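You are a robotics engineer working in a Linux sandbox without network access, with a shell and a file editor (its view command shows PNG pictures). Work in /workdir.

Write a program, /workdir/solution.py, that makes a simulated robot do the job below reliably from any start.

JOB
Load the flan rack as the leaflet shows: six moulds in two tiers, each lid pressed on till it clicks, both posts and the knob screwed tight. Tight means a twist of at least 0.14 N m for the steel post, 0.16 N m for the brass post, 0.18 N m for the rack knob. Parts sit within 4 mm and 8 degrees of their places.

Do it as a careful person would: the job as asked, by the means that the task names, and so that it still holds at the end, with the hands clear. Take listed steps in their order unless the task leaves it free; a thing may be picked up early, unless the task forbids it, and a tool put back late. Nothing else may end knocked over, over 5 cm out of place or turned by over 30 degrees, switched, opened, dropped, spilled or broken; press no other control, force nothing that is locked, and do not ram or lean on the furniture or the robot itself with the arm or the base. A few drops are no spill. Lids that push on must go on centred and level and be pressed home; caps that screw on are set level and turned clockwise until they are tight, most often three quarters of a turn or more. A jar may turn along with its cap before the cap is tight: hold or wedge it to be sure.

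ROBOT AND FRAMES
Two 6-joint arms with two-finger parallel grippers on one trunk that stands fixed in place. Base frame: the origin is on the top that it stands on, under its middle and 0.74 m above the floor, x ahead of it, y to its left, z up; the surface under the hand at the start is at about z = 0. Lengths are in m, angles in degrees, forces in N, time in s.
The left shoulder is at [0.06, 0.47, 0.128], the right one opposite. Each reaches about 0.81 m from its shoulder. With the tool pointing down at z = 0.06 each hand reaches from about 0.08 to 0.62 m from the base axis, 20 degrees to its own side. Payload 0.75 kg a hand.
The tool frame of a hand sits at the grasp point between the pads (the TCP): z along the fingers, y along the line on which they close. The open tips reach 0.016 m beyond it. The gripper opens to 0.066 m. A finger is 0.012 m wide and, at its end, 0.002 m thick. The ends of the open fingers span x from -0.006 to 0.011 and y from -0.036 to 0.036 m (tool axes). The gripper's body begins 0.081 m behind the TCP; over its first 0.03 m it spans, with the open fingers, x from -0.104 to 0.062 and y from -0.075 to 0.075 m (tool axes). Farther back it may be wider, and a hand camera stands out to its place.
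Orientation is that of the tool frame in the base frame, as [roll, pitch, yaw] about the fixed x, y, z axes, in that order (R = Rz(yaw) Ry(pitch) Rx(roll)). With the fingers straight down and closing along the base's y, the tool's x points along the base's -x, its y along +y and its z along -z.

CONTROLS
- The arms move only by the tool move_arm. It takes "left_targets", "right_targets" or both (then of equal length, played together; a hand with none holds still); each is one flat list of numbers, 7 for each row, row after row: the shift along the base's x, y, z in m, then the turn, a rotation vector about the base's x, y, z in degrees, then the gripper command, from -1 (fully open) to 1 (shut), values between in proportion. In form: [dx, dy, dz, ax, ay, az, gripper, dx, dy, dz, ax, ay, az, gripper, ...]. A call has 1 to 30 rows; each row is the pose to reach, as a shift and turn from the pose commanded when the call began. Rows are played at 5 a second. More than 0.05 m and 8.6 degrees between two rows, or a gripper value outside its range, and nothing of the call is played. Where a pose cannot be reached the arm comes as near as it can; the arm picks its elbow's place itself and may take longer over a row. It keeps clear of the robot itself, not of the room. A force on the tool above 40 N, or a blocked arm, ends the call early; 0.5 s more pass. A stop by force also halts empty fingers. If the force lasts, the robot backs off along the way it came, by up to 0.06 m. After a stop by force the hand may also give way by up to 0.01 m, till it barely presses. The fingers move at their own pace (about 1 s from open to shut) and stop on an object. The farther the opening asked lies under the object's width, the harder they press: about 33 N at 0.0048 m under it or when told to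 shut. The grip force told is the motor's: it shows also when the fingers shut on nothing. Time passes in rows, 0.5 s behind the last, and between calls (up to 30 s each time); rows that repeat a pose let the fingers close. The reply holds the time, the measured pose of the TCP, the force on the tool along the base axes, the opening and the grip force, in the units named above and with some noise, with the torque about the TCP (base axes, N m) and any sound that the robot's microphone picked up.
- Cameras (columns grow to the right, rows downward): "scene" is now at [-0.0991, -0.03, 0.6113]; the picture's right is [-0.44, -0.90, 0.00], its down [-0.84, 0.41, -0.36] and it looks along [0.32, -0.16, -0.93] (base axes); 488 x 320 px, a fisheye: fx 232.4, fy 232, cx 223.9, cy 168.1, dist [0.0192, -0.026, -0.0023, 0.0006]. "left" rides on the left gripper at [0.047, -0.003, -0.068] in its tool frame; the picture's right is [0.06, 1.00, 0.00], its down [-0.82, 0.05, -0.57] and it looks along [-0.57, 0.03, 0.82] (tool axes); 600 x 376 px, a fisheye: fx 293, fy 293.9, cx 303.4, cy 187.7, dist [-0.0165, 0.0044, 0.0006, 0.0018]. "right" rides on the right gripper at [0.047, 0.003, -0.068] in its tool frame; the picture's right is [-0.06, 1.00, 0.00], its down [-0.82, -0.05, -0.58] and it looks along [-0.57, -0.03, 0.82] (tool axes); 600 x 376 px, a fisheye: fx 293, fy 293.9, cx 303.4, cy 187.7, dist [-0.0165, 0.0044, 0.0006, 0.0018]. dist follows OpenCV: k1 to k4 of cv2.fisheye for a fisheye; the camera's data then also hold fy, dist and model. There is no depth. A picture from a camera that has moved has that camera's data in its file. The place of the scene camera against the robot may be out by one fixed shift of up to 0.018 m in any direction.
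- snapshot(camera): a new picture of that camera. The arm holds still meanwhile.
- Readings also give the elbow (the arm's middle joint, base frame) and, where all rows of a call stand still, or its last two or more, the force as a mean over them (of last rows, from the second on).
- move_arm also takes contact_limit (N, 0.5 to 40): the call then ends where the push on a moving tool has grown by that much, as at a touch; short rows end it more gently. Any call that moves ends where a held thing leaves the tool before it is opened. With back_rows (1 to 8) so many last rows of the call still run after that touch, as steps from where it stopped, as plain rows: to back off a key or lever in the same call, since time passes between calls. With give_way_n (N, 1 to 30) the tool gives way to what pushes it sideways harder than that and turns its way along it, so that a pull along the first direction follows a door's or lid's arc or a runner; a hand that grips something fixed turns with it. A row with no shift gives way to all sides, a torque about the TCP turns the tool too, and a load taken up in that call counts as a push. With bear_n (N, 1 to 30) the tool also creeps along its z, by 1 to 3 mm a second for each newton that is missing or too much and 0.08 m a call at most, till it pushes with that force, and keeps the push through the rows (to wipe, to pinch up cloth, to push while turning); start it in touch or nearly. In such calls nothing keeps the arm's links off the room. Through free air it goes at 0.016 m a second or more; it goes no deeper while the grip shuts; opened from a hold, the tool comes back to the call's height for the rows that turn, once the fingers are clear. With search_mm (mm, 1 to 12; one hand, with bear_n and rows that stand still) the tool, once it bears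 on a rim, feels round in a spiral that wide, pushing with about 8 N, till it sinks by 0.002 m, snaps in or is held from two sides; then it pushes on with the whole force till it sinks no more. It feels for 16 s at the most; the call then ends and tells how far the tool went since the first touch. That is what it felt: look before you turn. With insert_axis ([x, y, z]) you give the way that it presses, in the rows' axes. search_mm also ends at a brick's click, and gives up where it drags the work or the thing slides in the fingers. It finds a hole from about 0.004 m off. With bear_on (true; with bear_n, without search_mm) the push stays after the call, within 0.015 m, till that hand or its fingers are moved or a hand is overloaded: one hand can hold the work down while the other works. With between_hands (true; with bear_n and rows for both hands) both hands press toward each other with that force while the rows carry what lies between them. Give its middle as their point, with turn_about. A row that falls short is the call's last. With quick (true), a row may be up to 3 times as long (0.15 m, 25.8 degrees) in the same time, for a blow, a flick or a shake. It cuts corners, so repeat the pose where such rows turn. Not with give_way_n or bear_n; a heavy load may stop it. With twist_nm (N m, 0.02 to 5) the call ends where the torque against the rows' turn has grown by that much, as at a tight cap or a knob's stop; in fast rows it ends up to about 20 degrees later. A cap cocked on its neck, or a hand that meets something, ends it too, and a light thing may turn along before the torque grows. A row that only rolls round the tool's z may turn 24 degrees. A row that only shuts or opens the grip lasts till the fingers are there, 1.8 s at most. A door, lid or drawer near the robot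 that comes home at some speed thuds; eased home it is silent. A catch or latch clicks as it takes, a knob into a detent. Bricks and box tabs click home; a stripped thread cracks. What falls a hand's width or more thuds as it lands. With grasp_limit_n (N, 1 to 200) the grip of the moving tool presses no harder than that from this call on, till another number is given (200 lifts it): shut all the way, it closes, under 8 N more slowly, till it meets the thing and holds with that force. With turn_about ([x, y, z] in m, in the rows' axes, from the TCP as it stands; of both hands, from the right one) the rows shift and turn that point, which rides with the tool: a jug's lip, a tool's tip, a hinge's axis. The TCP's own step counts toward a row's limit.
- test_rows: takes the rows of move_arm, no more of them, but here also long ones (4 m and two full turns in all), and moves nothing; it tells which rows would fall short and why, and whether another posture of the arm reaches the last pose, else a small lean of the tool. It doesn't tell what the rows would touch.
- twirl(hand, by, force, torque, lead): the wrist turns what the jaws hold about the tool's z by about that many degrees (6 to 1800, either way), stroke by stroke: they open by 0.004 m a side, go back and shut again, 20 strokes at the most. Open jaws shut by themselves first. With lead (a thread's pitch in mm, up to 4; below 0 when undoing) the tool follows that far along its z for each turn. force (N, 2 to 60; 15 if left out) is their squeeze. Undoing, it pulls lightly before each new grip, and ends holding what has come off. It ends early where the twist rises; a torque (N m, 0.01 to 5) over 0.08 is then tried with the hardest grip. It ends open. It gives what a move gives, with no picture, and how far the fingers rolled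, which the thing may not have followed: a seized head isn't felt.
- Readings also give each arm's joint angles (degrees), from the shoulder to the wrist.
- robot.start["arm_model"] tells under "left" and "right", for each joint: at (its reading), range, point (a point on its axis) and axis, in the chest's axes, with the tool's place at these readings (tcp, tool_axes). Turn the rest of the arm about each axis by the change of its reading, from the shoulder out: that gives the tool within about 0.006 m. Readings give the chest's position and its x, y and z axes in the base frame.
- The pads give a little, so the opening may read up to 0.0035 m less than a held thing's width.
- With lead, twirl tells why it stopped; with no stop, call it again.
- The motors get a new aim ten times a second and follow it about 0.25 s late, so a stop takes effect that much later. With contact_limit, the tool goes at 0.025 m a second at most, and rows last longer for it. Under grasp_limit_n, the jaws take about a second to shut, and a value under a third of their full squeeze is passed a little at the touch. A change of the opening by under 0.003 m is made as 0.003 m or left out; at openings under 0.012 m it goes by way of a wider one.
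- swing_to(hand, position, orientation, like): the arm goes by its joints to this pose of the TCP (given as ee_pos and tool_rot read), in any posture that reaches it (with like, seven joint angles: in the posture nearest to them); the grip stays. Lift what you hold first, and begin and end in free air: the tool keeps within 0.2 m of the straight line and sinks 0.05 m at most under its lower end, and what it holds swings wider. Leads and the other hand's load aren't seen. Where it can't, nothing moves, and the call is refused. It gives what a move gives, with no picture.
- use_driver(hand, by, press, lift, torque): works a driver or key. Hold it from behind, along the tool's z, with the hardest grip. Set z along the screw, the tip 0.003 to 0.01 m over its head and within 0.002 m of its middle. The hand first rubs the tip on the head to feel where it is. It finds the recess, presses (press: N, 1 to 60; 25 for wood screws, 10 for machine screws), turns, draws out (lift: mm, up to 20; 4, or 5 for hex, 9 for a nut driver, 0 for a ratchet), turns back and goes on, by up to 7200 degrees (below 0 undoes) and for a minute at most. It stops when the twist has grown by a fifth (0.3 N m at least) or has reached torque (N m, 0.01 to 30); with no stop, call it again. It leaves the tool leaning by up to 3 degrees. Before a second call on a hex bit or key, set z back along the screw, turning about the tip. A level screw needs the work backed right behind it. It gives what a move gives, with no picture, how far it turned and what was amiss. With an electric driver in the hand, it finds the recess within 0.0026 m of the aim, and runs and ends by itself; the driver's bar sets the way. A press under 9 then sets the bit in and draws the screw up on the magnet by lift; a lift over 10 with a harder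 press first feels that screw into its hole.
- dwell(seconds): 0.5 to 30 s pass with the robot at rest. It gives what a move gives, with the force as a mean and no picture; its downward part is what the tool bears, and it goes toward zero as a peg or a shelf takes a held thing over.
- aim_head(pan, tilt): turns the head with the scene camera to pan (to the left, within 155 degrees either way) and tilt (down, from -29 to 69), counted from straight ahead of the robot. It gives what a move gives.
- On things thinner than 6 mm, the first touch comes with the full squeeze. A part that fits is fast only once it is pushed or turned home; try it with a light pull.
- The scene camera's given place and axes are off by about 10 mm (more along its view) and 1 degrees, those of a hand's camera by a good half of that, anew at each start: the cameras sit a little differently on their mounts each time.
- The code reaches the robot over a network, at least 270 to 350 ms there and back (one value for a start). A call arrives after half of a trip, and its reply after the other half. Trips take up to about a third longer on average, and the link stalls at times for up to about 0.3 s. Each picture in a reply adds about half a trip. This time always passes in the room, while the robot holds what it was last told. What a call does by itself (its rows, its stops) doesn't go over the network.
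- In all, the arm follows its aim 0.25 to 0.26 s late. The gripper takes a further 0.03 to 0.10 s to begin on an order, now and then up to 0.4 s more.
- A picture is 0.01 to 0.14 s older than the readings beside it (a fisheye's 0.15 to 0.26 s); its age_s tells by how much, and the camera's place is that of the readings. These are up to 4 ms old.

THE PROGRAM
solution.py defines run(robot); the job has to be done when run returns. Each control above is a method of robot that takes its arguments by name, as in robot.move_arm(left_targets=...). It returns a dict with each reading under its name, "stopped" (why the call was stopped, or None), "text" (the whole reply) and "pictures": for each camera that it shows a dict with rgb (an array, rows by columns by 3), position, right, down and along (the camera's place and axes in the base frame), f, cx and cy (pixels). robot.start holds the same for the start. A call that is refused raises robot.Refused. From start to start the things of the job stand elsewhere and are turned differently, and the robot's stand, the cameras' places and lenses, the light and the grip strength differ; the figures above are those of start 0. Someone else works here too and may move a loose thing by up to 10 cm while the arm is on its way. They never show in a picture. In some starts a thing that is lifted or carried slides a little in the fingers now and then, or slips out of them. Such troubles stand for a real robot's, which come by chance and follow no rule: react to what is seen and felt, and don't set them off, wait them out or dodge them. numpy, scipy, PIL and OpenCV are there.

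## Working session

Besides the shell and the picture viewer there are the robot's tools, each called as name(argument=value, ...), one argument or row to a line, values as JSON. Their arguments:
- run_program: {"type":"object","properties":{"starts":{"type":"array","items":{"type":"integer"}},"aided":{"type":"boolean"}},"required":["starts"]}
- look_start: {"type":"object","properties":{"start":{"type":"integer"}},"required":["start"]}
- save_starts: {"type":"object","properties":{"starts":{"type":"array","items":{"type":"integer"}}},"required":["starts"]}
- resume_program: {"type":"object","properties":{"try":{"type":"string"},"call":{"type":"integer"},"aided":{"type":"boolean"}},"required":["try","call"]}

Start 0 reads:
t: 0.0
left_ee_pos: [0.3943, 0.4708, 0.2018]
left_tool_rot: [-180.0, -1.2, 179.8]
left_contact_force: [-0.1, -0.8, -0.3]
left_wrist_torque: [0.01, -0.05, 0.02]
left_finger_gap: 0.066
left_grip_force: 0.0
left_joint angles: [-0.2, -3.7, 0.0, 99.4, 0.0, 85.5, -0.4]
left_elbow: [0.1001, 0.4701, 0.431]
right_ee_pos: [0.3312, -0.4717, 0.3138]
right_tool_rot: [179.9, -1.0, -179.6]
right_contact_force: [-0.8, 0.1, -0.2]
right_wrist_torque: [-0.01, -0.02, -0.03]
right_finger_gap: 0.066
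right_grip_force: 0.0
right_joint angles: [-0.4, -13.9, 0.0, 88.5, 0.0, 106.5, -0.8]
right_elbow: [0.0458, -0.4699, 0.434]
chest position: [-0.0001, -0.0001, 0.128]
chest axes: [[1.0, -0.0002, 0.0], [0.0002, 1.0, 0.0], [0.0, 0.0, 1.0]]
head pan, tilt: [-26.3, 68.8]
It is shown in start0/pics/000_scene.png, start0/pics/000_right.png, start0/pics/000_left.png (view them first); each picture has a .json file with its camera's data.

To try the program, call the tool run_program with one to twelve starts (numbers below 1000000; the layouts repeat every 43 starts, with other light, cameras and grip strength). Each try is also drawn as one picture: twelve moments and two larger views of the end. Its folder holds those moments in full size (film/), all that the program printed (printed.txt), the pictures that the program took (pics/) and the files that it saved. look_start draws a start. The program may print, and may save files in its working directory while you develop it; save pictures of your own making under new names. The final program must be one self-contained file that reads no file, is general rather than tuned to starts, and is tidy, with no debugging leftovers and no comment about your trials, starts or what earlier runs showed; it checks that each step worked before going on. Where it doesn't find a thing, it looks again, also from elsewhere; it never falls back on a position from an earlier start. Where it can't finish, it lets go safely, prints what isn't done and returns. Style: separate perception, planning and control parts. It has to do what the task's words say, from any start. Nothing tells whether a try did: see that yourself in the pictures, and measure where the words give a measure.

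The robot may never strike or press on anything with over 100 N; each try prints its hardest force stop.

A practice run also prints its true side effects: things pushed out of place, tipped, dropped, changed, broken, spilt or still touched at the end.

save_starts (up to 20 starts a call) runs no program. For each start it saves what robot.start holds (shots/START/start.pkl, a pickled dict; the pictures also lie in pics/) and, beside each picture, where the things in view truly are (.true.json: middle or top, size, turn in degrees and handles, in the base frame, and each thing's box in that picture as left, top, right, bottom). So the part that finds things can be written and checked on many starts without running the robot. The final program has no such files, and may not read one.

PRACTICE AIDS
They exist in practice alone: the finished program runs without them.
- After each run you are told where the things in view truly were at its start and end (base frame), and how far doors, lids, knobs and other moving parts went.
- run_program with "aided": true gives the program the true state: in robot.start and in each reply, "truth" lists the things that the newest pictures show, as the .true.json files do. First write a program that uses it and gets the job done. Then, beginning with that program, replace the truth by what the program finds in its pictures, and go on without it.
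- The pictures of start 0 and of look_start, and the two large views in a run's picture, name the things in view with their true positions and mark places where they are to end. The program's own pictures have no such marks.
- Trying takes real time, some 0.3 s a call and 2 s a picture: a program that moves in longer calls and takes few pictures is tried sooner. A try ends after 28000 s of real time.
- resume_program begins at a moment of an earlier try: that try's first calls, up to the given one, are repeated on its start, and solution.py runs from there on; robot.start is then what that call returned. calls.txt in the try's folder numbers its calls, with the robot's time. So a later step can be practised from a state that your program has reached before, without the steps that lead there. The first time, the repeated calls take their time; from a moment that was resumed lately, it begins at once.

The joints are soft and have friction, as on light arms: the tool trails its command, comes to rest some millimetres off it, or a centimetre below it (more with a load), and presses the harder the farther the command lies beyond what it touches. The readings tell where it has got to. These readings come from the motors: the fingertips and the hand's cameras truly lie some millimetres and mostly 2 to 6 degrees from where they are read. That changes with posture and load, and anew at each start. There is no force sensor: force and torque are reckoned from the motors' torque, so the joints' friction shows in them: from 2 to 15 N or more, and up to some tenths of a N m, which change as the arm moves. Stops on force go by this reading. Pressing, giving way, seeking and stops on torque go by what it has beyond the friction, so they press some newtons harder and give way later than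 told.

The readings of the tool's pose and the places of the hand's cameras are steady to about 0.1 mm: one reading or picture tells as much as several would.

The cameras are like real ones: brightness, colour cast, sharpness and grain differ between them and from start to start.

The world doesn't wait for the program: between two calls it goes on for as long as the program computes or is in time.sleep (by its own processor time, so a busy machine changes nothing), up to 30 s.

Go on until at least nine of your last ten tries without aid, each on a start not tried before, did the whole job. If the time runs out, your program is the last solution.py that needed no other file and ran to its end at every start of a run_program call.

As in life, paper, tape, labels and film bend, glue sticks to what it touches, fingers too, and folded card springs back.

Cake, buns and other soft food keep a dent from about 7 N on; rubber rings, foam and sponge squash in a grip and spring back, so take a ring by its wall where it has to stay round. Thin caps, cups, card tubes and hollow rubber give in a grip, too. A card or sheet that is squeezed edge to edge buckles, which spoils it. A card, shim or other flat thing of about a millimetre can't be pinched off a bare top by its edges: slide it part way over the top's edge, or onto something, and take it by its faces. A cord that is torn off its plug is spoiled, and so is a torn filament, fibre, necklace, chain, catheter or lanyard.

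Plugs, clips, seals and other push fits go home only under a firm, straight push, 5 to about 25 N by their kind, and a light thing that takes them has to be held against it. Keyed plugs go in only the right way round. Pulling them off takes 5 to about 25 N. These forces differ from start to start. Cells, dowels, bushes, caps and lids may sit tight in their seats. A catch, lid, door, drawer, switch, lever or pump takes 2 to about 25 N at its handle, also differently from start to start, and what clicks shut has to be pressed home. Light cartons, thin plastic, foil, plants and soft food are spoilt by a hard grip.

```bash
cd /workdir && ls -laR . | head -50 && cat start0/pics/*.json && nproc && free -g && python3 -c "import cv2, scipy, numpy; print(cv2.__version__, scipy.__version__, numpy.__version__)"
```

```text
.:
total 16
drwxr-xr-x  4 agent agent 4096 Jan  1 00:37 .
drwxr-xr-x 22 root  root  4096 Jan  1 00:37 ..
drwxr-xr-x  2 agent agent 4096 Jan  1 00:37 pics
drwxr-xr-x  3 agent agent 4096 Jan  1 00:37 start0

./pics:
total 8
drwxr-xr-x 2 agent agent 4096 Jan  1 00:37 .
drwxr-xr-x 4 agent agent 4096 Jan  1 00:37 ..

./start0:
total 12
drwxr-xr-x 3 agent agent 4096 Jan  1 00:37 .
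drwxr-xr-x 4 agent agent 4096 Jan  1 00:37 ..
drwxr-xr-x 2 agent agent 4096 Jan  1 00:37 pics

./start0/pics:
total 920
drwxr-xr-x 2 agent agent   4096 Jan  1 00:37 .
drwxr-xr-x 3 agent agent   4096 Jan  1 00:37 ..
-rw-r--r-- 1 agent agent    274 Jan  1  1970 000_left.json
-rw-r--r-- 1 agent agent 321642 Jan  1  1970 000_left.png
-rw-r--r-- 1 agent agent    274 Jan  1  1970 000_right.json
-rw-r--r-- 1 agent agent 336314 Jan  1  1970 000_right.png
-rw-r--r-- 1 agent agent    274 Jan  1  1970 000_scene.json
-rw-r--r-- 1 agent agent 256738 Jan  1  1970 000_scene.png
{"position": [0.3479, 0.4683, 0.2707], "right": [-0.0572, 0.9984, 0.0013], "down": [0.8294, 0.0468, 0.5566], "along": [0.5556, 0.0329, -0.8308], "f": 293.0, "cx": 303.4, "cy": 187.7, "fy": 293.9, "dist": [-0.0165, 0.0044, 0.0006, 0.0018], "model": "fisheye", "age_s": 0.211}{"position": [0.2855, -0.4695, 0.3832], "right": [0.0525, 0.9986, -0.0], "down": [0.8272, -0.0435, 0.5602], "along": [0.5594, -0.0294, -0.8283], "f": 293.0, "cx": 303.4, "cy": 187.7, "fy": 293.9, "dist": [-0.0165, 0.0044, 0.0006, 0.0018], "model": "fisheye", "age_s": 0.204}{"position": [-0.0991, -0.03, 0.6113], "right": [-0.4434, -0.8963, 0.0], "down": [-0.8354, 0.4133, -0.3624], "along": [0.3248, -0.1607, -0.932], "f": 232.4, "cx": 223.9, "cy": 168.1, "fy": 232.0, "dist": [0.0192, -0.026, -0.0023, 0.0006], "model": "fisheye", "age_s": 0.172}2
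               total        used        free      shared  buff/cache   available
Mem:               3           0           3           0           0           3
Swap:              0           0           0
4.12.0 1.16.1 2.3.5
```

View /workdir/start0/pics/000_scene.png

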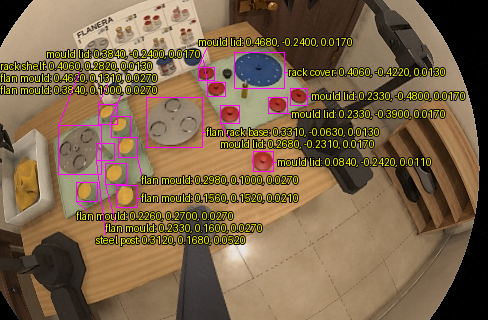

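View /workdir/start0/pics/000_right.png

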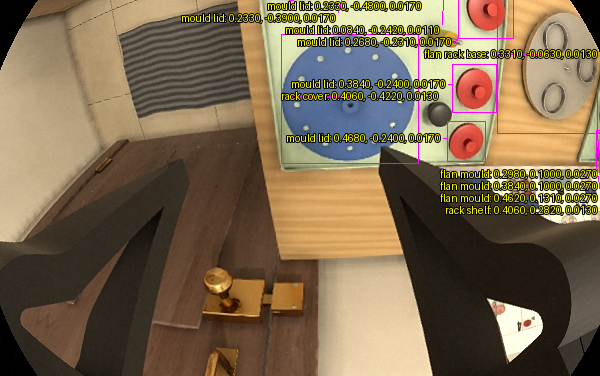

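View /workdir/start0/pics/000_left.png

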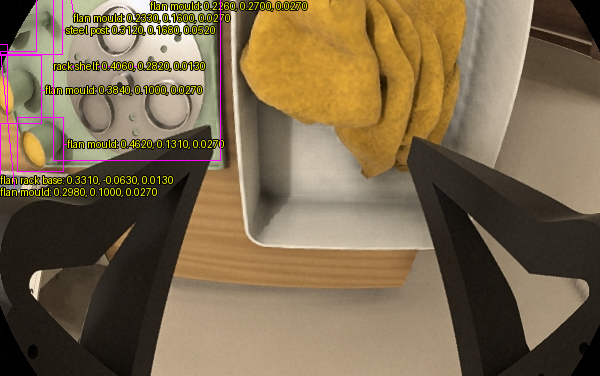

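save_starts(
  starts=[0,1,2,3,4,5,6,7,8,9,10,11,12,13,14,15,16,17,18,19],
)

```text
shots/0: start.pkl, pics/000_scene.true.json, pics/000_right.true.json, pics/000_left.true.json
shots/1: start.pkl, pics/000_scene.true.json, pics/000_right.true.json, pics/000_left.true.json
shots/2: start.pkl, pics/000_scene.true.json, pics/000_right.true.json, pics/000_left.true.json
shots/3: start.pkl, pics/000_scene.true.json, pics/000_right.true.json, pics/000_left.true.json
shots/4: start.pkl, pics/000_scene.true.json, pics/000_right.true.json, pics/000_left.true.json
shots/5: start.pkl, pics/000_scene.true.json, pics/000_right.true.json, pics/000_left.true.json
shots/6: start.pkl, pics/000_scene.true.json, pics/000_right.true.json, pics/000_left.true.json
shots/7: start.pkl, pics/000_scene.true.json, pics/000_right.true.json, pics/000_left.true.json
shots/8: start.pkl, pics/000_scene.true.json, pics/000_right.true.json, pics/000_left.true.json
shots/9: start.pkl, pics/000_scene.true.json, pics/000_right.true.json, pics/000_left.true.json
shots/10: start.pkl, pics/000_scene.true.json, pics/000_right.true.json, pics/000_left.true.json
shots/11: start.pkl, pics/000_scene.true.json, pics/000_right.true.json, pics/000_left.true.json
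shots/12: start.pkl, pics/000_scene.true.json, pics/000_right.true.json, pics/000_left.true.json
shots/13: start.pkl, pics/000_scene.true.json, pics/000_right.true.json, pics/000_left.true.json
shots/14: start.pkl, pics/000_scene.true.json, pics/000_right.true.json, pics/000_left.true.json
shots/15: start.pkl, pics/000_scene.true.json, pics/000_right.true.json, pics/000_left.true.json
shots/16: start.pkl, pics/000_scene.true.json, pics/000_right.true.json, pics/000_left.true.json
shots/17: start.pkl, pics/000_scene.true.json, pics/000_right.true.json, pics/000_left.true.json
shots/18: start.pkl, pics/000_scene.true.json, pics/000_right.true.json, pics/000_left.true.json
shots/19: start.pkl, pics/000_scene.true.json, pics/000_right.true.json, pics/000_left.true.json
```

look_start(
  start=1,
)

```text
t: 0.0
left_ee_pos: [0.3967, 0.4686, 0.2862]
left_tool_rot: [179.9, -1.0, 179.9]
left_contact_force: [0.5, 0.1, 0.0]
left_wrist_torque: [-0.01, 0.02, 0.01]
left_finger_gap: 0.0659
left_grip_force: 0.1
left_joint angles: [0.3, -2.7, 0.0, 82.0, -0.1, 101.7, 0.2]
left_elbow: [0.1061, 0.4699, 0.4301]
right_ee_pos: [0.3058, -0.3848, 0.2926]
right_tool_rot: [-179.7, -0.8, -179.8]
right_contact_force: [0.5, 0.6, 0.4]
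right_wrist_torque: [-0.03, -0.01, -0.01]
right_finger_gap: 0.0659
right_grip_force: 0.1
right_joint angles: [19.1, -16.9, 0.0, 95.4, 0.0, 102.5, 18.9]
right_elbow: [0.0311, -0.4802, 0.4318]
chest position: [-0.0001, -0.0002, 0.1279]
chest axes: [[1.0, -0.0002, 0.0], [0.0002, 1.0, 0.0], [0.0, 0.0, 1.0]]
head pan, tilt: [-18.3, 60.4]
pictures: runs/002_start1/pics/000_scene.png, runs/002_start1/pics/000_right.png, runs/002_start1/pics/000_left.png
```

```bash
cd /workdir && ls -R shots/0 && cat shots/0/pics/000_scene.true.json && python3 -c "
import pickle,pprint
d=pickle.load(open('shots/0/start.pkl','rb'))
for k,v in d.items():
    if k=='pictures':
        for c,p in v.items(): print(c,{kk:(vv if kk!='rgb' else vv.shape) for kk,vv in p.items()})
    else: print(k,':',v)
"
```

```text
shots/0:
pics
start.pkl

shots/0/pics:
000_left.json
000_left.png
000_left.true.json
000_right.json
000_right.png
000_right.true.json
000_scene.json
000_scene.png
000_scene.true.json
{"time_s": 0.0, "things": [{"name": "flan rack base", "centre": [0.331, -0.063, 0.013], "size": [0.18, 0.18, 0.026], "yaw": -170.0, "tilt": 0, "foot_top_z": [0.0, 0.026], "box": [146, 97, 202, 147]}, {"name": "flan mould", "centre": [0.226, 0.27, 0.027], "size": [0.054, 0.054, 0.042], "yaw": 71.0, "tilt": 0, "foot_top_z": [0.006, 0.048], "box": [76, 182, 97, 201]}, {"name": "flan mould", "centre": [0.156, 0.152, 0.021], "size": [0.054, 0.054, 0.042], "yaw": -176.0, "tilt": 0, "foot_top_z": [0.0, 0.042], "box": [116, 185, 137, 207]}, {"name": "flan mould", "centre": [0.233, 0.16, 0.027], "size": [0.054, 0.054, 0.042], "yaw": -90.0, "tilt": 0, "foot_top_z": [0.006, 0.048], "box": [105, 163, 126, 184]}, {"name": "flan mould", "centre": [0.298, 0.1, 0.027], "size": [0.054, 0.054, 0.042], "yaw": -90.0, "tilt": 0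, "foot_top_z": [0.006, 0.048], "box": [118, 137, 137, 157]}, {"name": "flan mould", "centre": [0.384, 0.1, 0.027], "size": [0.054, 0.054, 0.042], "yaw": -90.0, "tilt": 0, "foot_top_z": [0.006, 0.048], "box": [111, 116, 130, 137]}, {"name": "flan mould", "centre": [0.462, 0.131, 0.027], "size": [0.054, 0.054, 0.042], "yaw": 26.0, "tilt": 0, "foot_top_z": [0.006, 0.048], "box": [98, 104, 117, 124]}, {"name": "rack shelf", "centre": [0.406, 0.282, 0.013], "size": [0.18, 0.18, 0.014], "yaw": -90.0, "tilt": 0, "foot_top_z": [0.006, 0.02], "box": [58, 125, 101, 174]}, {"name": "rack cover", "centre": [0.406, -0.422, 0.013], "size": [0.18, 0.18, 0.014], "yaw": -90.0, "tilt": 0, "foot_top_z": [0.006, 0.02], "box": [234, 52, 284, 88]}, {"name": "mould lid", "centre": [0.233, -0.48, 0.017], "size": [0.06, 0.06, 0.021], "yaw": -90.0, "tilt": 0, "foot_top_z": [0.006, 0.027], "box": [290, 88, 307, 105]}, {"name": "mould lid", "centre": [0.233, -0.39, 0.017], "size": [0.06, 0.06, 0.021], "yaw": -90.0, "tilt": 0, "foot_top_z": [0.006, 0.027], "box": [268, 97, 287, 113]}, {"name": "mould lid", "centre": [0.084, -0.242, 0.011], "size": [0.06, 0.06, 0.021], "yaw": -167.0, "tilt": 0, "foot_top_z": [0.0, 0.021], "box": [253, 151, 273, 171]}, {"name": "mould lid", "centre": [0.268, -0.231, 0.017], "size": [0.06, 0.06, 0.021], "yaw": 145.0, "tilt": 0, "foot_top_z": [0.006, 0.027], "box": [220, 105, 239, 123]}, {"name": "mould lid", "centre": [0.384, -0.24, 0.017], "size": [0.06, 0.06, 0.021], "yaw": -90.0, "tilt": 0, "foot_top_z": [0.006, 0.027], "box": [207, 82, 225, 96]}, {"name": "mould lid", "centre": [0.468, -0.24, 0.017], "size": [0.06, 0.06, 0.021], "yaw": -90.0, "tilt": 0, "foot_top_z": [0.006, 0.027], "box": [198, 67, 214, 80]}, {"name": "steel post", "centre": [0.312, 0.168, 0.052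], "size": [0.019, 0.019, 0.092], "yaw": -90.0, "tilt": 0, "foot_top_z": [0.006, 0.098], "box": [96, 143, 114, 160]}]}stopped : None
text : t: 0.0
left_ee_pos: [0.3943, 0.4708, 0.2018]
left_tool_rot: [-180.0, -1.2, 179.8]
left_contact_force: [-0.1, -0.8, -0.3]
left_wrist_torque: [0.01, -0.05, 0.02]
left_finger_gap: 0.066
left_grip_force: 0.0
left_joint angles: [-0.2, -3.7, 0.0, 99.4, 0.0, 85.5, -0.4]
left_elbow: [0.1001, 0.4701, 0.431]
right_ee_pos: [0.3312, -0.4717, 0.3138]
right_tool_rot: [179.9, -1.0, -179.6]
right_contact_force: [-0.8, 0.1, -0.2]
right_wrist_torque: [-0.01, -0.02, -0.03]
right_finger_gap: 0.066
right_grip_force: 0.0
right_joint angles: [-0.4, -13.9, 0.0, 88.5, 0.0, 106.5, -0.8]
right_elbow: [0.0458, -0.4699, 0.434]
chest position: [-0.0001, -0.0001, 0.128]
chest axes: [[1.0, -0.0002, 0.0], [0.0002, 1.0, 0.0], [0.0, 0.0, 1.0]]
head pan, tilt: [-26.3, 68.8]
t : 0.0
left_ee_pos : [0.3943, 0.4708, 0.2018]
left_tool_rot : [-180.0, -1.2, 179.8]
left_contact_force : [-0.1, -0.8, -0.3]
left_wrist_torque : [0.01, -0.05, 0.02]
left_finger_gap : 0.066
left_grip_force : 0.0
left_joint angles : [-0.2, -3.7, 0.0, 99.4, 0.0, 85.5, -0.4]
left_elbow : [0.1001, 0.4701, 0.431]
right_ee_pos : [0.3312, -0.4717, 0.3138]
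right_tool_rot : [179.9, -1.0, -179.6]
right_contact_force : [-0.8, 0.1, -0.2]
right_wrist_torque : [-0.01, -0.02, -0.03]
right_finger_gap : 0.066
right_grip_force : 0.0
right_joint angles : [-0.4, -13.9, 0.0, 88.5, 0.0, 106.5, -0.8]
right_elbow : [0.0458, -0.4699, 0.434]
chest position : [-0.0001, -0.0001, 0.128]
chest axes : [[1.0, -0.0002, 0.0], [0.0002, 1.0, 0.0], [0.0, 0.0, 1.0]]
head pan, tilt : [-26.3, 68.8]
scene {'position': array([-0.0991, -0.03  ,  0.6113]), 'right': array([-0.4434, -0.8963,  0.    ]), 'down': array([-0.8354,  0.4133, -0.3624]), 'along': array([ 0.3248, -0.1607, -0.932 ]), 'f': 232.4, 'cx': 223.9, 'cy': 168.1, 'fy': 232.0, 'dist': array([ 0.0192, -0.026 , -0.0023,  0.0006]), 'model': 'fisheye', 'age_s': 0.172, 'rgb': (320, 488, 3)}
right {'position': array([ 0.2855, -0.4695,  0.3832]), 'right': array([ 0.0525,  0.9986, -0.    ]), 'down': array([ 0.8272, -0.0435,  0.5602]), 'along': array([ 0.5594, -0.0294, -0.8283]), 'f': 293.0, 'cx': 303.4, 'cy': 187.7, 'fy': 293.9, 'dist': array([-0.0165,  0.0044,  0.0006,  0.0018]), 'model': 'fisheye', 'age_s': 0.204, 'rgb': (376, 600, 3)}
left {'position': array([0.3479, 0.4683, 0.2707]), 'right': array([-0.0572,  0.9984,  0.0013]), 'down': array([0.8294, 0.0468, 0.5566]), 'along': array([ 0.5556,  0.0329, -0.8308]), 'f': 293.0, 'cx': 303.4, 'cy': 187.7, 'fy': 293.9, 'dist': array([-0.0165,  0.0044,  0.0006,  0.0018]), 'model': 'fisheye', 'age_s': 0.211, 'rgb': (376, 600, 3)}
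arm_model : {'left': {'at': [-0.16, -3.69, 0.0, 99.41, 0.0, 85.53, -0.35], 'range': [[-175.0, 175.0], [-104.0, 70.0], [0.0, 0.0], [2.0, 178.0], [-175.0, 175.0], [-105.0, 126.0], [-175.0, 175.0]], 'point': [[0.06, 0.47, -0.048], [0.06, 0.47, 0.0], [0.06, 0.47, 0.0], [0.1001, 0.4701, 0.3032], [0.2991, 0.4707, 0.2833], [0.3986, 0.471, 0.2734], [0.3963, 0.4709, 0.1686]], 'axis': [[0.0, 0.0, -1.0], [-0.0028, 1.0, 0.0], [0.0, 0.0, 0.0], [-0.0028, 1.0, 0.0], [-0.995, -0.0028, 0.0996], [-0.0028, 1.0, -0.0001], [0.0218, 0.0001, 0.9998]], 'slides': [False, False, False, False, False, False, False], 'tcp': [0.3943, 0.4709, 0.0737], 'tool_axes': [[-0.9998, 0.0026, 0.021], [0.0026, 1.0, -0.0002], [-0.021, -0.0001, -0.9998]]}, 'right': {'at': [-0.39, -13.92, 0.0, 88.45, 0.04, 106.46, -0.84], 'range': [[-175.0, 175.0], [-104.0, 70.0], [0.0, 0.0], [2.0, 178.0], [-175.0, 175.0], [-105.0, 126.0], [-175.0, 175.0]], 'point': [[0.06, -0.47, -0.048], [0.06, -0.47, 0.0], [0.06, -0.47, 0.0], [0.0457, -0.4699, 0.3056], [0.2384, -0.4712, 0.3589], [0.3348, -0.4719, 0.3855], [0.333, -0.4718, 0.2808]], 'axis': [[0.0, 0.0, 1.0], [0.0069, 1.0, 0.0], [0.0, 0.0, 0.0], [0.0069, 1.0, 0.0], [0.9638, -0.0066, 0.2666], [0.0067, 1.0, 0.0007], [-0.0175, 0.0008, -0.9998]], 'slides': [False, False, False, False, False, False, False], 'tcp': [0.3314, -0.4717, 0.1858], 'tool_axes': [[-0.9998, -0.0073, 0.0167], [-0.0073, 1.0, 0.0009], [-0.0167, 0.0008, -0.9999]]}}
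```

View /workdir/runs/002_start1/pics/000_scene.png

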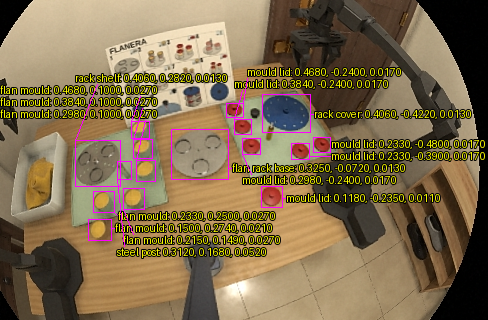

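```bash
cd /workdir && mkdir -p my && python3 -c "
import cv2, json, glob
for s in (0,1):
    im=cv2.imread(f'shots/{s}/pics/000_scene.png')
    cv2.imwrite(f'my/s{s}.png',cv2.resize(im,None,fx=3,fy=3,interpolation=cv2.INTER_CUBIC))
for s in range(20):
    seen={}
    for c in ('scene','left','right'):
        for t in json.load(open(f'shots/{s}/pics/000_{c}.true.json'))['things']:
            seen[(t['name'],tuple(t['centre']))]=t
    print('start',s)
    names=sorted(set(k[0] for k in seen))
    for n in names:
        print('  ',n,[(k[1],seen[k]['yaw']) for k in seen if k[0]==n], [seen[k]['size'] for k in seen if k[0]==n][0] if s==0 or n in('brass post','rack knob') else '')
" | cut -c1-260 | head -120
```

```text
start 0
   flan mould [((0.226, 0.27, 0.027), 71.0), ((0.156, 0.152, 0.021), -176.0), ((0.233, 0.16, 0.027), -90.0), ((0.298, 0.1, 0.027), -90.0), ((0.384, 0.1, 0.027), -90.0), ((0.462, 0.131, 0.027), 26.0)] [0.054, 0.054, 0.042]
   flan rack base [((0.331, -0.063, 0.013), -170.0)] [0.18, 0.18, 0.026]
   mould lid [((0.233, -0.48, 0.017), -90.0), ((0.233, -0.39, 0.017), -90.0), ((0.084, -0.242, 0.011), -167.0), ((0.268, -0.231, 0.017), 145.0), ((0.384, -0.24, 0.017), -90.0), ((0.468, -0.24, 0.017), -90.0)] [0.06, 0.06, 0.021]
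   rack cover [((0.406, -0.422, 0.013), -90.0)] [0.18, 0.18, 0.014]
   rack shelf [((0.406, 0.282, 0.013), -90.0)] [0.18, 0.18, 0.014]
   steel post [((0.312, 0.168, 0.052), -90.0)] [0.019, 0.019, 0.092]
start 1
   flan mould [((0.15, 0.274, 0.021), -119.0), ((0.233, 0.25, 0.027), -90.0), ((0.215, 0.149, 0.027), 97.0), ((0.298, 0.1, 0.027), -90.0), ((0.384, 0.1, 0.027), -90.0), ((0.468, 0.1, 0.027), -90.0)] 
   flan rack base [((0.325, -0.072, 0.013), -98.0)] 
   mould lid [((0.233, -0.48, 0.017), -90.0), ((0.233, -0.39, 0.017), -90.0), ((0.118, -0.235, 0.011), 148.0), ((0.298, -0.24, 0.017), -90.0), ((0.384, -0.24, 0.017), -90.0), ((0.468, -0.24, 0.017), -90.0)] 
   rack cover [((0.406, -0.422, 0.013), -90.0)] 
   rack shelf [((0.406, 0.282, 0.013), -90.0)] 
   steel post [((0.312, 0.168, 0.052), -90.0)] 
start 2
   flan mould [((0.097, 0.264, 0.021), 36.0), ((0.24, 0.281, 0.027), -19.0), ((0.233, 0.16, 0.027), -90.0), ((0.298, 0.083, 0.027), 109.0), ((0.384, 0.1, 0.027), -90.0), ((0.468, 0.1, 0.027), -90.0)] 
   flan rack base [((0.293, -0.055, 0.013), 89.0)] 
   mould lid [((0.264, -0.469, 0.017), 174.0), ((0.233, -0.39, 0.017), -90.0), ((0.156, -0.209, 0.011), 178.0), ((0.298, -0.24, 0.017), -90.0), ((0.384, -0.24, 0.017), -90.0), ((0.468, -0.24, 0.017), -90.0)] 
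   rack cover [((0.406, -0.422, 0.013), -90.0)] 
   rack shelf [((0.406, 0.282, 0.013), -90.0)] 
   steel post [((0.312, 0.168, 0.052), -90.0)] 
start 3
   flan mould [((0.233, 0.34, 0.027), -90.0), ((0.233, 0.25, 0.027), -90.0), ((0.22, 0.157, 0.027), 129.0), ((0.298, 0.1, 0.027), -90.0), ((0.385, 0.089, 0.027), -136.0), ((0.468, 0.1, 0.027), -90.0)] 
   flan rack base [((0.379, -0.065, 0.013), 3.0)] 
   mould lid [((0.233, -0.48, 0.017), -90.0), ((0.233, -0.39, 0.017), -90.0), ((0.053, -0.198, 0.011), 118.0), ((0.298, -0.24, 0.017), -90.0), ((0.384, -0.24, 0.017), -90.0), ((0.468, -0.24, 0.017), -90.0)] 
   rack cover [((0.406, -0.422, 0.013), -90.0)] 
   rack shelf [((0.406, 0.282, 0.013), -90.0)] 
   steel post [((0.312, 0.168, 0.052), -90.0)] 
start 4
   flan mould [((0.103, 0.187, 0.021), 84.0), ((0.233, 0.223, 0.027), 69.0), ((0.221, 0.105, 0.027), -118.0), ((0.298, 0.05, 0.027), -90.0), ((0.457, 0.043, 0.027), -120.0), ((0.545, 0.17, 0.021), 175.0)] 
   flan rack base [((0.322, -0.122, 0.013), -99.0)] 
   mould lid [((0.233, -0.53, 0.017), -90.0), ((0.233, -0.44, 0.017), -90.0), ((0.127, -0.298, 0.011), 1.0), ((0.298, -0.29, 0.017), -90.0), ((0.384, -0.29, 0.017), -90.0), ((0.468, -0.29, 0.017), -90.0)] 
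   rack cover [((0.406, -0.472, 0.013), -90.0)] 
   rack shelf [((0.406, 0.232, 0.013), -90.0)] 
   steel post [((0.312, 0.118, 0.052), -90.0)] 
start 5
   flan mould [((0.233, 0.34, 0.027), -90.0), ((0.233, 0.25, 0.027), -90.0), ((0.165, 0.136, 0.021), -113.0), ((0.298, 0.1, 0.027), -90.0), ((0.385, 0.13, 0.027), -22.0), ((0.468, 0.1, 0.027), -90.0)] 
   flan rack base [((0.273, -0.067, 0.013), -92.0)] 
   mould lid [((0.233, -0.48, 0.017), -90.0), ((0.233, -0.39, 0.017), -90.0), ((0.123, -0.343, 0.011), -64.0), ((0.298, -0.24, 0.017), -90.0), ((0.384, -0.24, 0.017), -90.0), ((0.468, -0.24, 0.017), -90.0)] 
   rack cover [((0.406, -0.422, 0.013), -90.0)] 
   rack shelf [((0.378, 0.287, 0.013), -88.0)] 
   steel post [((0.312, 0.168, 0.052), -90.0)] 
start 6
   flan mould [((0.233, 0.34, 0.027), -90.0), ((0.233, 0.25, 0.027), -90.0), ((0.233, 0.16, 0.027), -90.0), ((0.298, 0.1, 0.027), -90.0), ((0.376, 0.143, 0.027), 71.0), ((0.468, 0.1, 0.027), -90.0)] 
   flan rack base [((0.351, -0.064, 0.013), -172.0)] 
   mould lid [((0.233, -0.48, 0.017), -90.0), ((0.233, -0.39, 0.017), -90.0), ((0.136, -0.194, 0.011), -147.0), ((0.298, -0.24, 0.017), -90.0), ((0.384, -0.24, 0.017), -90.0), ((0.468, -0.24, 0.017), -90.0)] 
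   rack cover [((0.406, -0.422, 0.013), -90.0)] 
   rack shelf [((0.406, 0.282, 0.013), -90.0)] 
   steel post [((0.312, 0.168, 0.052), -90.0)] 
start 7
   flan mould [((0.235, 0.357, 0.027), -7.0), ((0.233, 0.25, 0.027), -90.0), ((0.159, 0.136, 0.021), -107.0), ((0.298, 0.1, 0.027), -90.0), ((0.384, 0.1, 0.027), -90.0), ((0.468, 0.1, 0.027), -90.0)] 
   flan rack base [((0.248, -0.065, 0.013), -178.0)] 
   mould lid [((0.233, -0.48, 0.017), -90.0), ((0.233, -0.39, 0.017), -90.0), ((0.233, -0.3, 0.017), -90.0), ((0.298, -0.24, 0.017), -90.0), ((0.384, -0.24, 0.017), -90.0), ((0.468, -0.24, 0.017), -90.0)] 
   rack cover [((0.406, -0.422, 0.013), -90.0)] 
   rack shelf [((0.406, 0.282, 0.013), -90.0)] 
   steel post [((0.312, 0.168, 0.052), -90.0)] 
start 8
   flan mould [((0.072, 0.225, 0.021), 112.0), ((0.251, 0.268, 0.027), 53.0), ((0.163, 0.169, 0.021), -25.0), ((0.292, 0.084, 0.027), -64.0), ((0.384, 0.1, 0.027), -90.0), ((0.468, 0.1, 0.027), -90.0)] 
   flan rack base [((0.287, -0.082, 0.013), -180.0)] 
   mould lid [((0.233, -0.48, 0.017), -90.0), ((0.233, -0.39, 0.017), -90.0), ((0.126, -0.273, 0.011), -5.0), ((0.298, -0.24, 0.017), -90.0), ((0.384, -0.24, 0.017), -90.0), ((0.468, -0.24, 0.017), -90.0)] 
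   rack cover [((0.406, -0.422, 0.013), -90.0)] 
   rack shelf [((0.406, 0.282, 0.013), -90.0)] 
   steel post [((0.312, 0.168, 0.052), -90.0)] 
start 9
   flan mould [((0.234, 0.195, 0.027), -178.0), ((0.14, 0.2, 0.021), 123.0), ((0.233, 0.11, 0.027), -90.0), ((0.298, 0.05, 0.027), -90.0), ((0.384, 0.05, 0.027), -90.0), ((0.46, 0.085, 0.027), 1.0)] 
   flan rack base [((0.227, -0.129, 0.013), -97.0)] 
   mould lid [((0.233, -0.53, 0.017), -90.0), ((0.233, -0.44, 0.017), -90.0), ((0.054, -0.31, 0.011), -65.0), ((0.298, -0.29, 0.017), -90.0), ((0.384, -0.29, 0.017), -90.0), ((0.468, -0.29, 0.017), -90.0)] 
   rack cover [((0.406, -0.472, 0.013), -90.0)] 
   rack shelf [((0.406, 0.232, 0.013), -90.0)] 
   steel post [((0.312, 0.118, 0.052), -90.0)] 
start 10
   flan mould [((0.233, 0.34, 0.027), -90.0), ((0.123, 0.229, 0.021), -59.0), ((0.233, 0.199, 0.027), -21.0), ((0.298, 0.1, 0.027), -90.0), ((0.384, 0.1, 0.027), -90.0), ((0.468, 0.1, 0.027), -90.0)] 
   flan rack base [((0.291, -0.072, 0.013), 104.0)] 
   mould lid [((0.254, -0.471, 0.017), 93.0), ((0.233, -0.39, 0.017), -90.0), ((0.131, -0.296, 0.011), -8.0), ((0.298, -0.24, 0.017), -90.0), ((0.384, -0.24, 0.017), -90.0), ((0.468, -0.24, 0.017), -90.0)] 
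   rack cover [((0.406, -0.422, 0.013), -90.0)] 
   rack shelf [((0.406, 0.282, 0.013), -90.0)] 
   steel post [((0.312, 0.168, 0.052), -90.0)] 
start 11
   flan mould [((0.113, 0.264, 0.021), 115.0), ((0.242, 0.351, 0.027), -76.0), ((0.233, 0.16, 0.027), -90.0), ((0.298, 0.1, 0.027), -90.0), ((0.383, 0.121, 0.027), 162.0), ((0.468, 0.1, 0.027), -90.0)] 
   flan rack base [((0.295, -0.072, 0.013), 179.0)] 
   mould lid [((0.233, -0.48, 0.017), -90.0), ((0.257, -0.391, 0.017), -120.0), ((0.233, -0.3, 0.017), -90.0), ((0.298, -0.24, 0.017), -90.0), ((0.383, -0.231, 0.017), 133.0), ((0.468, -0.24, 0.017), -90.0)] 
   rack cover [((0.406, -0.422, 0.013), -90.0)] 
   rack shelf [((0.406, 0.282, 0.013), -90.0)] 
   steel post [((0.312, 0.168, 0.052), -90.0)] 
start 12
   flan mould [((0.233, 0.29, 0.027), -90.0), ((0.233, 0.2, 0.027), -90.0), ((0.158, 0.131, 0.021), -3.0), ((0.298, 0.05, 0.027), -90.0), ((0.387, 0.061, 0.027), -103.0), ((0.468, 0.05, 0.027), -90.0)] 
   flan rack base [((0.257, -0.118, 0.013), 82.0)] 
   mould lid [((0.233, -0.53, 0.017), -90.0), ((0.233, -0.44, 0.017), -90.0), ((0.132, -0.354, 0.011), 91.0), ((0.298, -0.29, 0.017), -90.0), ((0.384, -0.29, 0.017), -90.0), ((0.468, -0.29, 0.017), -90.0)] 
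   rack cover [((0.406, -0.472, 0.013), -90.0)] 
   rack shelf [((0.406, 0.232, 0.013), -90.0)] 
   steel post [((0.312, 0.118, 0.052), -90.0)] 
start 13
   flan mould [((0.233, 0.34, 0.027), -90.0), ((0.249, 0.212, 0.027), -143.0), ((0.148, 0.225, 0.021), 46.0), ((0.298, 0.1, 0.027), -90.0), ((0.376, 0.085, 0.027), 53.0), ((0.468, 0.1, 0.027), -90.0)] 
   flan rack base [((0.303, -0.081, 0.013), -90.0)] 
   mould lid [((0.266, -0.471, 0.017), -73.0), ((0.233, -0.39, 0.017), -90.0), ((0.142, -0.204, 0.011), -150.0), ((0.298, -0.24, 0.017), -90.0), ((0.384, -0.24, 0.017), -90.0), ((0.468, -0.24, 0.017), -90.0)] 
   rack cover [((0.406, -0.422, 0.013), -90.0)] 
   rack shelf [((0.406, 0.282, 0.013), -90.0)] 
   steel post [((0.312, 0.168, 0.052), -90.0)] 
start 14
   flan mould [((0.233, 0.34, 0.027), -90.0), ((0.233, 0.25, 0.027), -90.0), ((0.215, 0.172, 0.027), 174.0), ((0.298, 0.1, 0.027), -90.0), ((0.384, 0.1, 0.027), -90.0), ((0.468, 0.1, 0.027), -90.0)] 
   flan rack base [((0.374, -0.065, 0.013), 90.0)] 
   mould lid [((0.224, -0.486, 0.017), -179.0), ((0.233, -0.39, 0.017), -90.0), ((0.121, -0.27, 0.011), 43.0), ((0.298, -0.24, 0.017), -90.0), ((0.384, -0.24, 0.017), -90.0), ((0.468, -0.24, 0.017), -90.0)] 
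   rack cover [((0.406, -0.422, 0.013), -90.0)] 
   rack shelf [((0.38, 0.284, 0.013), -90.0)] 
   steel post [((0.312, 0.168, 0.052), -90.0)] 
start 15
   flan mould [((0.233, 0.34, 0.027), -90.0), ((0.233, 0.25, 0.027), -90.0), ((0.127, 0.249, 0.021), -76.0), ((0.298, 0.115, 0.027), -87.0), ((0.395, 0.137, 0.027), -102.0), ((0.468, 0.1, 0.027), -90.0)] 
   flan rack base [((0.296, -0.062, 0.013), -94.0)] 
   mould lid [((0.233, -0.48, 0.017), -90.0), ((0.233, -0.39, 0.017), -90.0), ((0.154, -0.241, 0.011), 144.0), ((0.273, -0.243, 0.017), 82.0), ((0.384, -0.24, 0.017), -90.0), ((0.468, -0.24, 0.017), -90.0)] 
   rack cover [((0.413, -0.424, 0.013), 178.0)] 
   rack shelf [((0.406, 0.282, 0.013), -90.0)] 
   steel post [((0.312, 0.168, 0.052), -90.0)] 
start 16
   flan mould [((0.157, 0.253, 0.021), -178.0), ((0.245, 0.228, 0.027), 179.0), ((0.233, 0.16, 0.027), -90.0), ((0.307, 0.089, 0.027), 88.0), ((0.384, 0.1, 0.027), -90.0), ((0.468, 0.1, 0.027), -90.0)] 
   flan rack base [((0.324, -0.065, 0.013), -87.0)] 
   mould lid [((0.233, -0.48, 0.017), -90.0), ((0.233, -0.39, 0.017), -90.0), ((0.085, -0.203, 0.011), 37.0), ((0.298, -0.24, 0.017), -90.0), ((0.384, -0.24, 0.017), -90.0), ((0.468, -0.24, 0.017), -90.0)] 
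   rack cover [((0.39, -0.429, 0.013), 177.0)] 
   rack shelf [((0.406, 0.282, 0.013), -90.0)] 
   steel post [((0.312, 0.168, 0.052), -90.0)] 
start 17
```

View /workdir/my/s1.png

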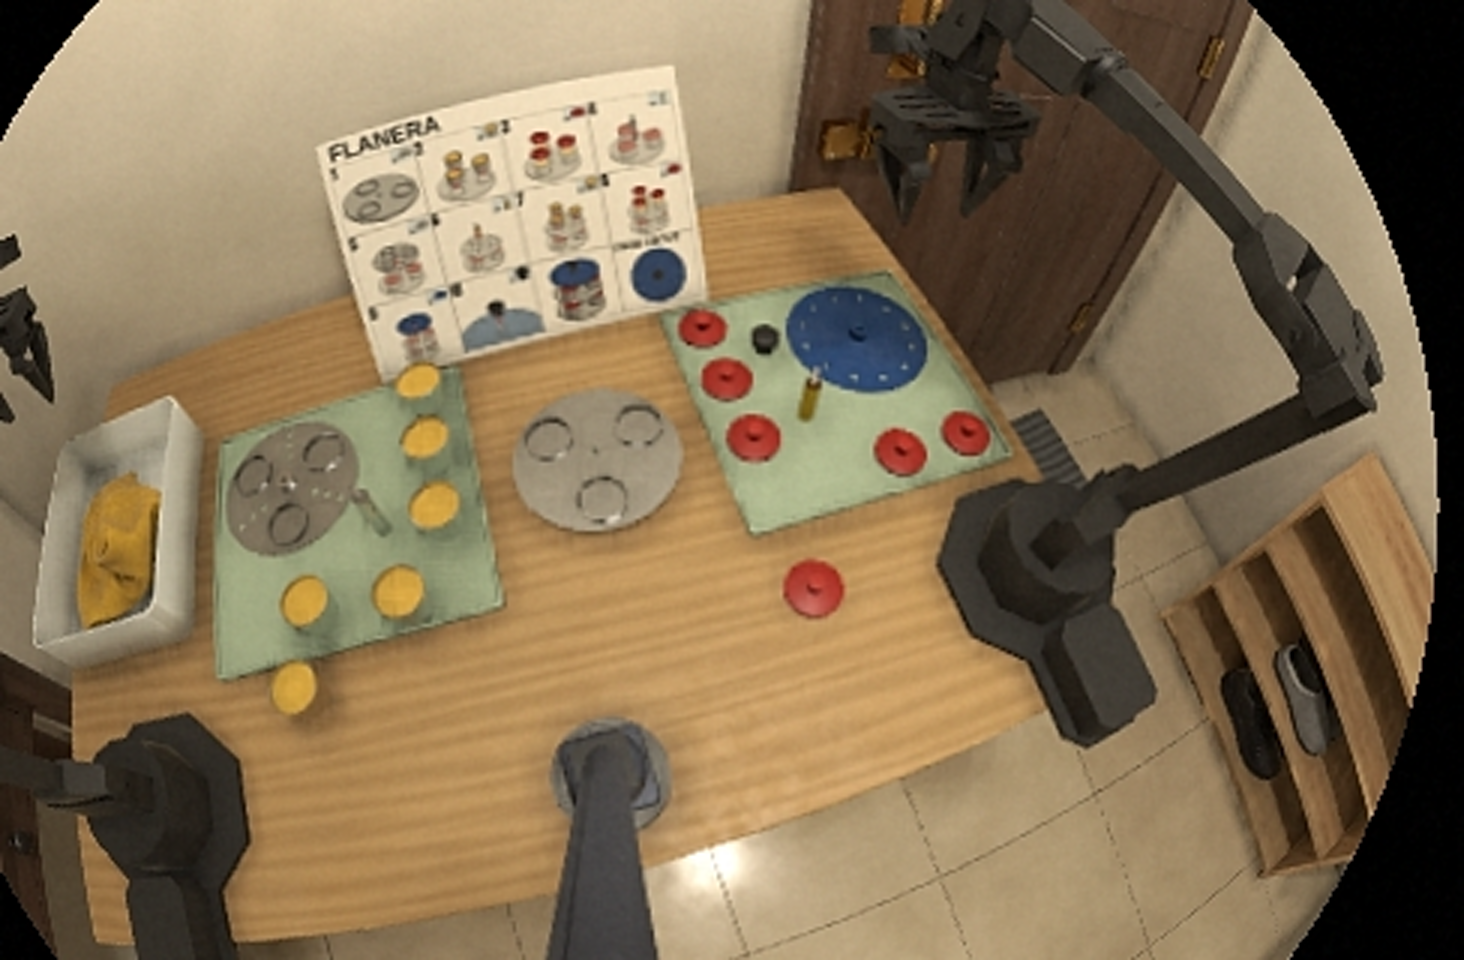

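```bash
cd /workdir && python3 -c "
import cv2, numpy as np
ims=[cv2.imread(f'shots/{s}/pics/000_scene.png') for s in range(20)]
print([i.shape for i in ims])
ims=[cv2.resize(i,(488,320)) for i in ims]
rows=[np.hstack(ims[i:i+4]) for i in range(0,20,4)]
cv2.imwrite('my/mont.png',np.vstack(rows))
import pickle
for s in range(20):
    d=pickle.load(open(f'shots/{s}/start.pkl','rb'))
    p=d['pictures']
    print(s,d['left_ee_pos'],d['right_ee_pos'],d['head pan, tilt'],p['scene']['position'],p['scene']['f'],p['left']['f'],p['left']['cx'],p['left']['cy'],p['left']['rgb'].shape,d['chest position'],d['arm_model']['left']['point'][1],d['arm_model']['right']['point'][1])
"
```

```text
[(320, 488, 3), (320, 488, 3), (320, 488, 3), (320, 488, 3), (320, 488, 3), (320, 488, 3), (320, 488, 3), (320, 488, 3), (320, 488, 3), (320, 488, 3), (320, 488, 3), (320, 488, 3), (320, 488, 3), (320, 488, 3), (320, 488, 3), (320, 488, 3), (320, 488, 3), (320, 488, 3), (320, 488, 3), (320, 488, 3)]
0 [0.3943, 0.4708, 0.2018] [0.3312, -0.4717, 0.3138] [-26.3, 68.8] [-0.0991 -0.03    0.6113] 232.4 293.0 303.4 187.7 (376, 600, 3) [-0.0001, -0.0001, 0.128] [0.06, 0.47, 0.0] [0.06, -0.47, 0.0]
1 [0.3967, 0.4686, 0.2862] [0.3058, -0.3848, 0.2926] [-18.3, 60.4] [-0.0816 -0.0259  0.6224] 232.4 293.0 303.4 187.7 (376, 600, 3) [-0.0001, -0.0002, 0.1279] [0.06, 0.47, 0.0] [0.06, -0.47, 0.0]
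2 [0.3944, 0.47, 0.2019] [0.259, -0.3878, 0.3044] [8.6, 50.8] [-0.0639  0.0146  0.6375] 232.4 293.0 303.4 187.7 (376, 600, 3) [0.0001, -0.0001, 0.1279] [0.06, 0.47, 0.0] [0.06, -0.47, 0.0]
3 [0.2871, -0.008, 0.211] [0.3984, -0.4176, 0.2572] [7.2, 68.8] [-0.0927  0.0085  0.6113] 232.4 293.0 303.4 187.7 (376, 600, 3) [-0.0001, 0.0001, 0.1279] [0.06, 0.47, 0.0] [0.06, -0.47, 0.0]
4 [0.3947, 0.4717, 0.2023] [0.2698, -0.321, 0.3396] [8.1, 65.3] [-0.0865  0.0104  0.6156] 232.4 293.0 303.4 187.7 (376, 600, 3) [-0.0001, -0.0001, 0.128] [0.06, 0.47, 0.0] [0.06, -0.47, 0.0]
5 [0.3965, 0.4688, 0.2681] [0.3723, -0.4262, 0.2748] [-10.1, 68.8] [-0.0932 -0.0119  0.6113] 232.4 293.0 303.4 187.7 (376, 600, 3) [0.0001, 0.0001, 0.1278] [0.06, 0.47, 0.0] [0.06, -0.47, 0.0]
6 [0.3961, 0.4717, 0.2688] [0.3905, -0.4341, 0.2755] [6.7, 68.8] [-0.0925  0.008   0.6114] 232.4 293.0 303.4 187.7 (376, 600, 3) [0.0, -0.0001, 0.128] [0.06, 0.47, 0.0] [0.06, -0.47, 0.0]
7 [0.2876, -0.0034, 0.2114] [0.343, -0.473, 0.2931] [-2.3, 48.6] [-0.0598 -0.004   0.6412] 232.4 293.0 303.4 187.7 (376, 600, 3) [0.0, -0.0, 0.1281] [0.06, 0.47, 0.0] [0.06, -0.47, 0.0]
8 [0.3953, 0.4689, 0.2444] [0.3343, -0.3851, 0.2518] [7.5, 48.1] [-0.06    0.0133  0.6421] 232.4 293.0 303.4 187.7 (376, 600, 3) [0.0, 0.0002, 0.1281] [0.06, 0.47, 0.0] [0.06, -0.47, 0.0]
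9 [0.3958, 0.4714, 0.2506] [0.3599, -0.3961, 0.2577] [-4.6, 57.7] [-0.0734 -0.0069  0.6263] 232.4 293.0 303.4 187.7 (376, 600, 3) [0.0001, 0.0, 0.128] [0.06, 0.47, 0.0] [0.06, -0.47, 0.0]
10 [0.3961, 0.47, 0.2717] [0.2936, -0.3819, 0.2786] [3.9, 68.8] [-0.0923  0.0046  0.6114] 232.4 293.0 303.4 187.7 (376, 600, 3) [0.0001, -0.0, 0.1279] [0.06, 0.47, 0.0] [0.06, -0.47, 0.0]
11 [0.3951, 0.4691, 0.2381] [0.3342, -0.347, 0.2432] [1.5, 53.9] [-0.0673  0.0024  0.6323] 232.4 293.0 303.4 187.7 (376, 600, 3) [0.0001, 0.0002, 0.128] [0.06, 0.47, 0.0] [0.06, -0.47, 0.0]
12 [0.3964, 0.4696, 0.2812] [0.2909, -0.3595, 0.288] [-21.2, 68.8] [-0.0967 -0.0245  0.6113] 232.4 293.0 303.4 187.7 (376, 600, 3) [-0.0001, 0.0001, 0.1278] [0.06, 0.47, 0.0] [0.06, -0.47, 0.0]
13 [0.396, 0.4708, 0.2743] [0.3219, -0.4732, 0.2821] [-4.1, 68.8] [-0.0922 -0.0048  0.6113] 232.4 293.0 303.4 187.7 (376, 600, 3) [0.0002, 0.0001, 0.1278] [0.06, 0.47, 0.0] [0.06, -0.47, 0.0]
14 [0.3948, 0.4701, 0.2017] [0.3336, -0.3673, 0.3252] [-10.1, 61.0] [-0.0797 -0.0143  0.6215] 232.4 293.0 303.4 187.7 (376, 600, 3) [-0.0001, 0.0, 0.1282] [0.06, 0.47, 0.0] [0.06, -0.47, 0.0]
15 [0.3946, 0.4691, 0.202] [0.3358, -0.3547, 0.3068] [4.1, 68.8] [-0.0922  0.0049  0.6113] 232.4 293.0 303.4 187.7 (376, 600, 3) [0.0, -0.0, 0.128] [0.06, 0.47, 0.0] [0.06, -0.47, 0.0]
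16 [0.3962, 0.4707, 0.2607] [0.2765, -0.3921, 0.268] [-28.7, 55.6] [-0.0809 -0.0433  0.6296] 232.4 293.0 303.4 187.7 (376, 600, 3) [-0.0001, 0.0001, 0.128] [0.06, 0.47, 0.0] [0.06, -0.47, 0.0]
17 [0.3965, 0.471, 0.2921] [0.3213, -0.4327, 0.2993] [-14.2, 68.8] [-0.0941 -0.0167  0.6113] 232.4 293.0 303.4 187.7 (376, 600, 3) [0.0001, -0.0001, 0.1279] [0.06, 0.47, 0.0] [0.06, -0.47, 0.0]
18 [0.287, -0.0115, 0.2096] [0.2955, -0.3372, 0.2954] [-19.1, 56.8] [-0.0766 -0.0288  0.6276] 232.4 293.0 303.4 187.7 (376, 600, 3) [-0.0001, 0.0001, 0.1281] [0.06, 0.47, 0.0] [0.06, -0.47, 0.0]
19 [0.396, 0.4716, 0.2594] [0.3119, -0.3531, 0.2661] [-6.8, 39.2] [-0.0497 -0.0132  0.6585] 232.4 293.0 303.4 187.7 (376, 600, 3) [-0.0002, -0.0, 0.1281] [0.06, 0.47, 0.0] [0.06, -0.47, 0.0]
```

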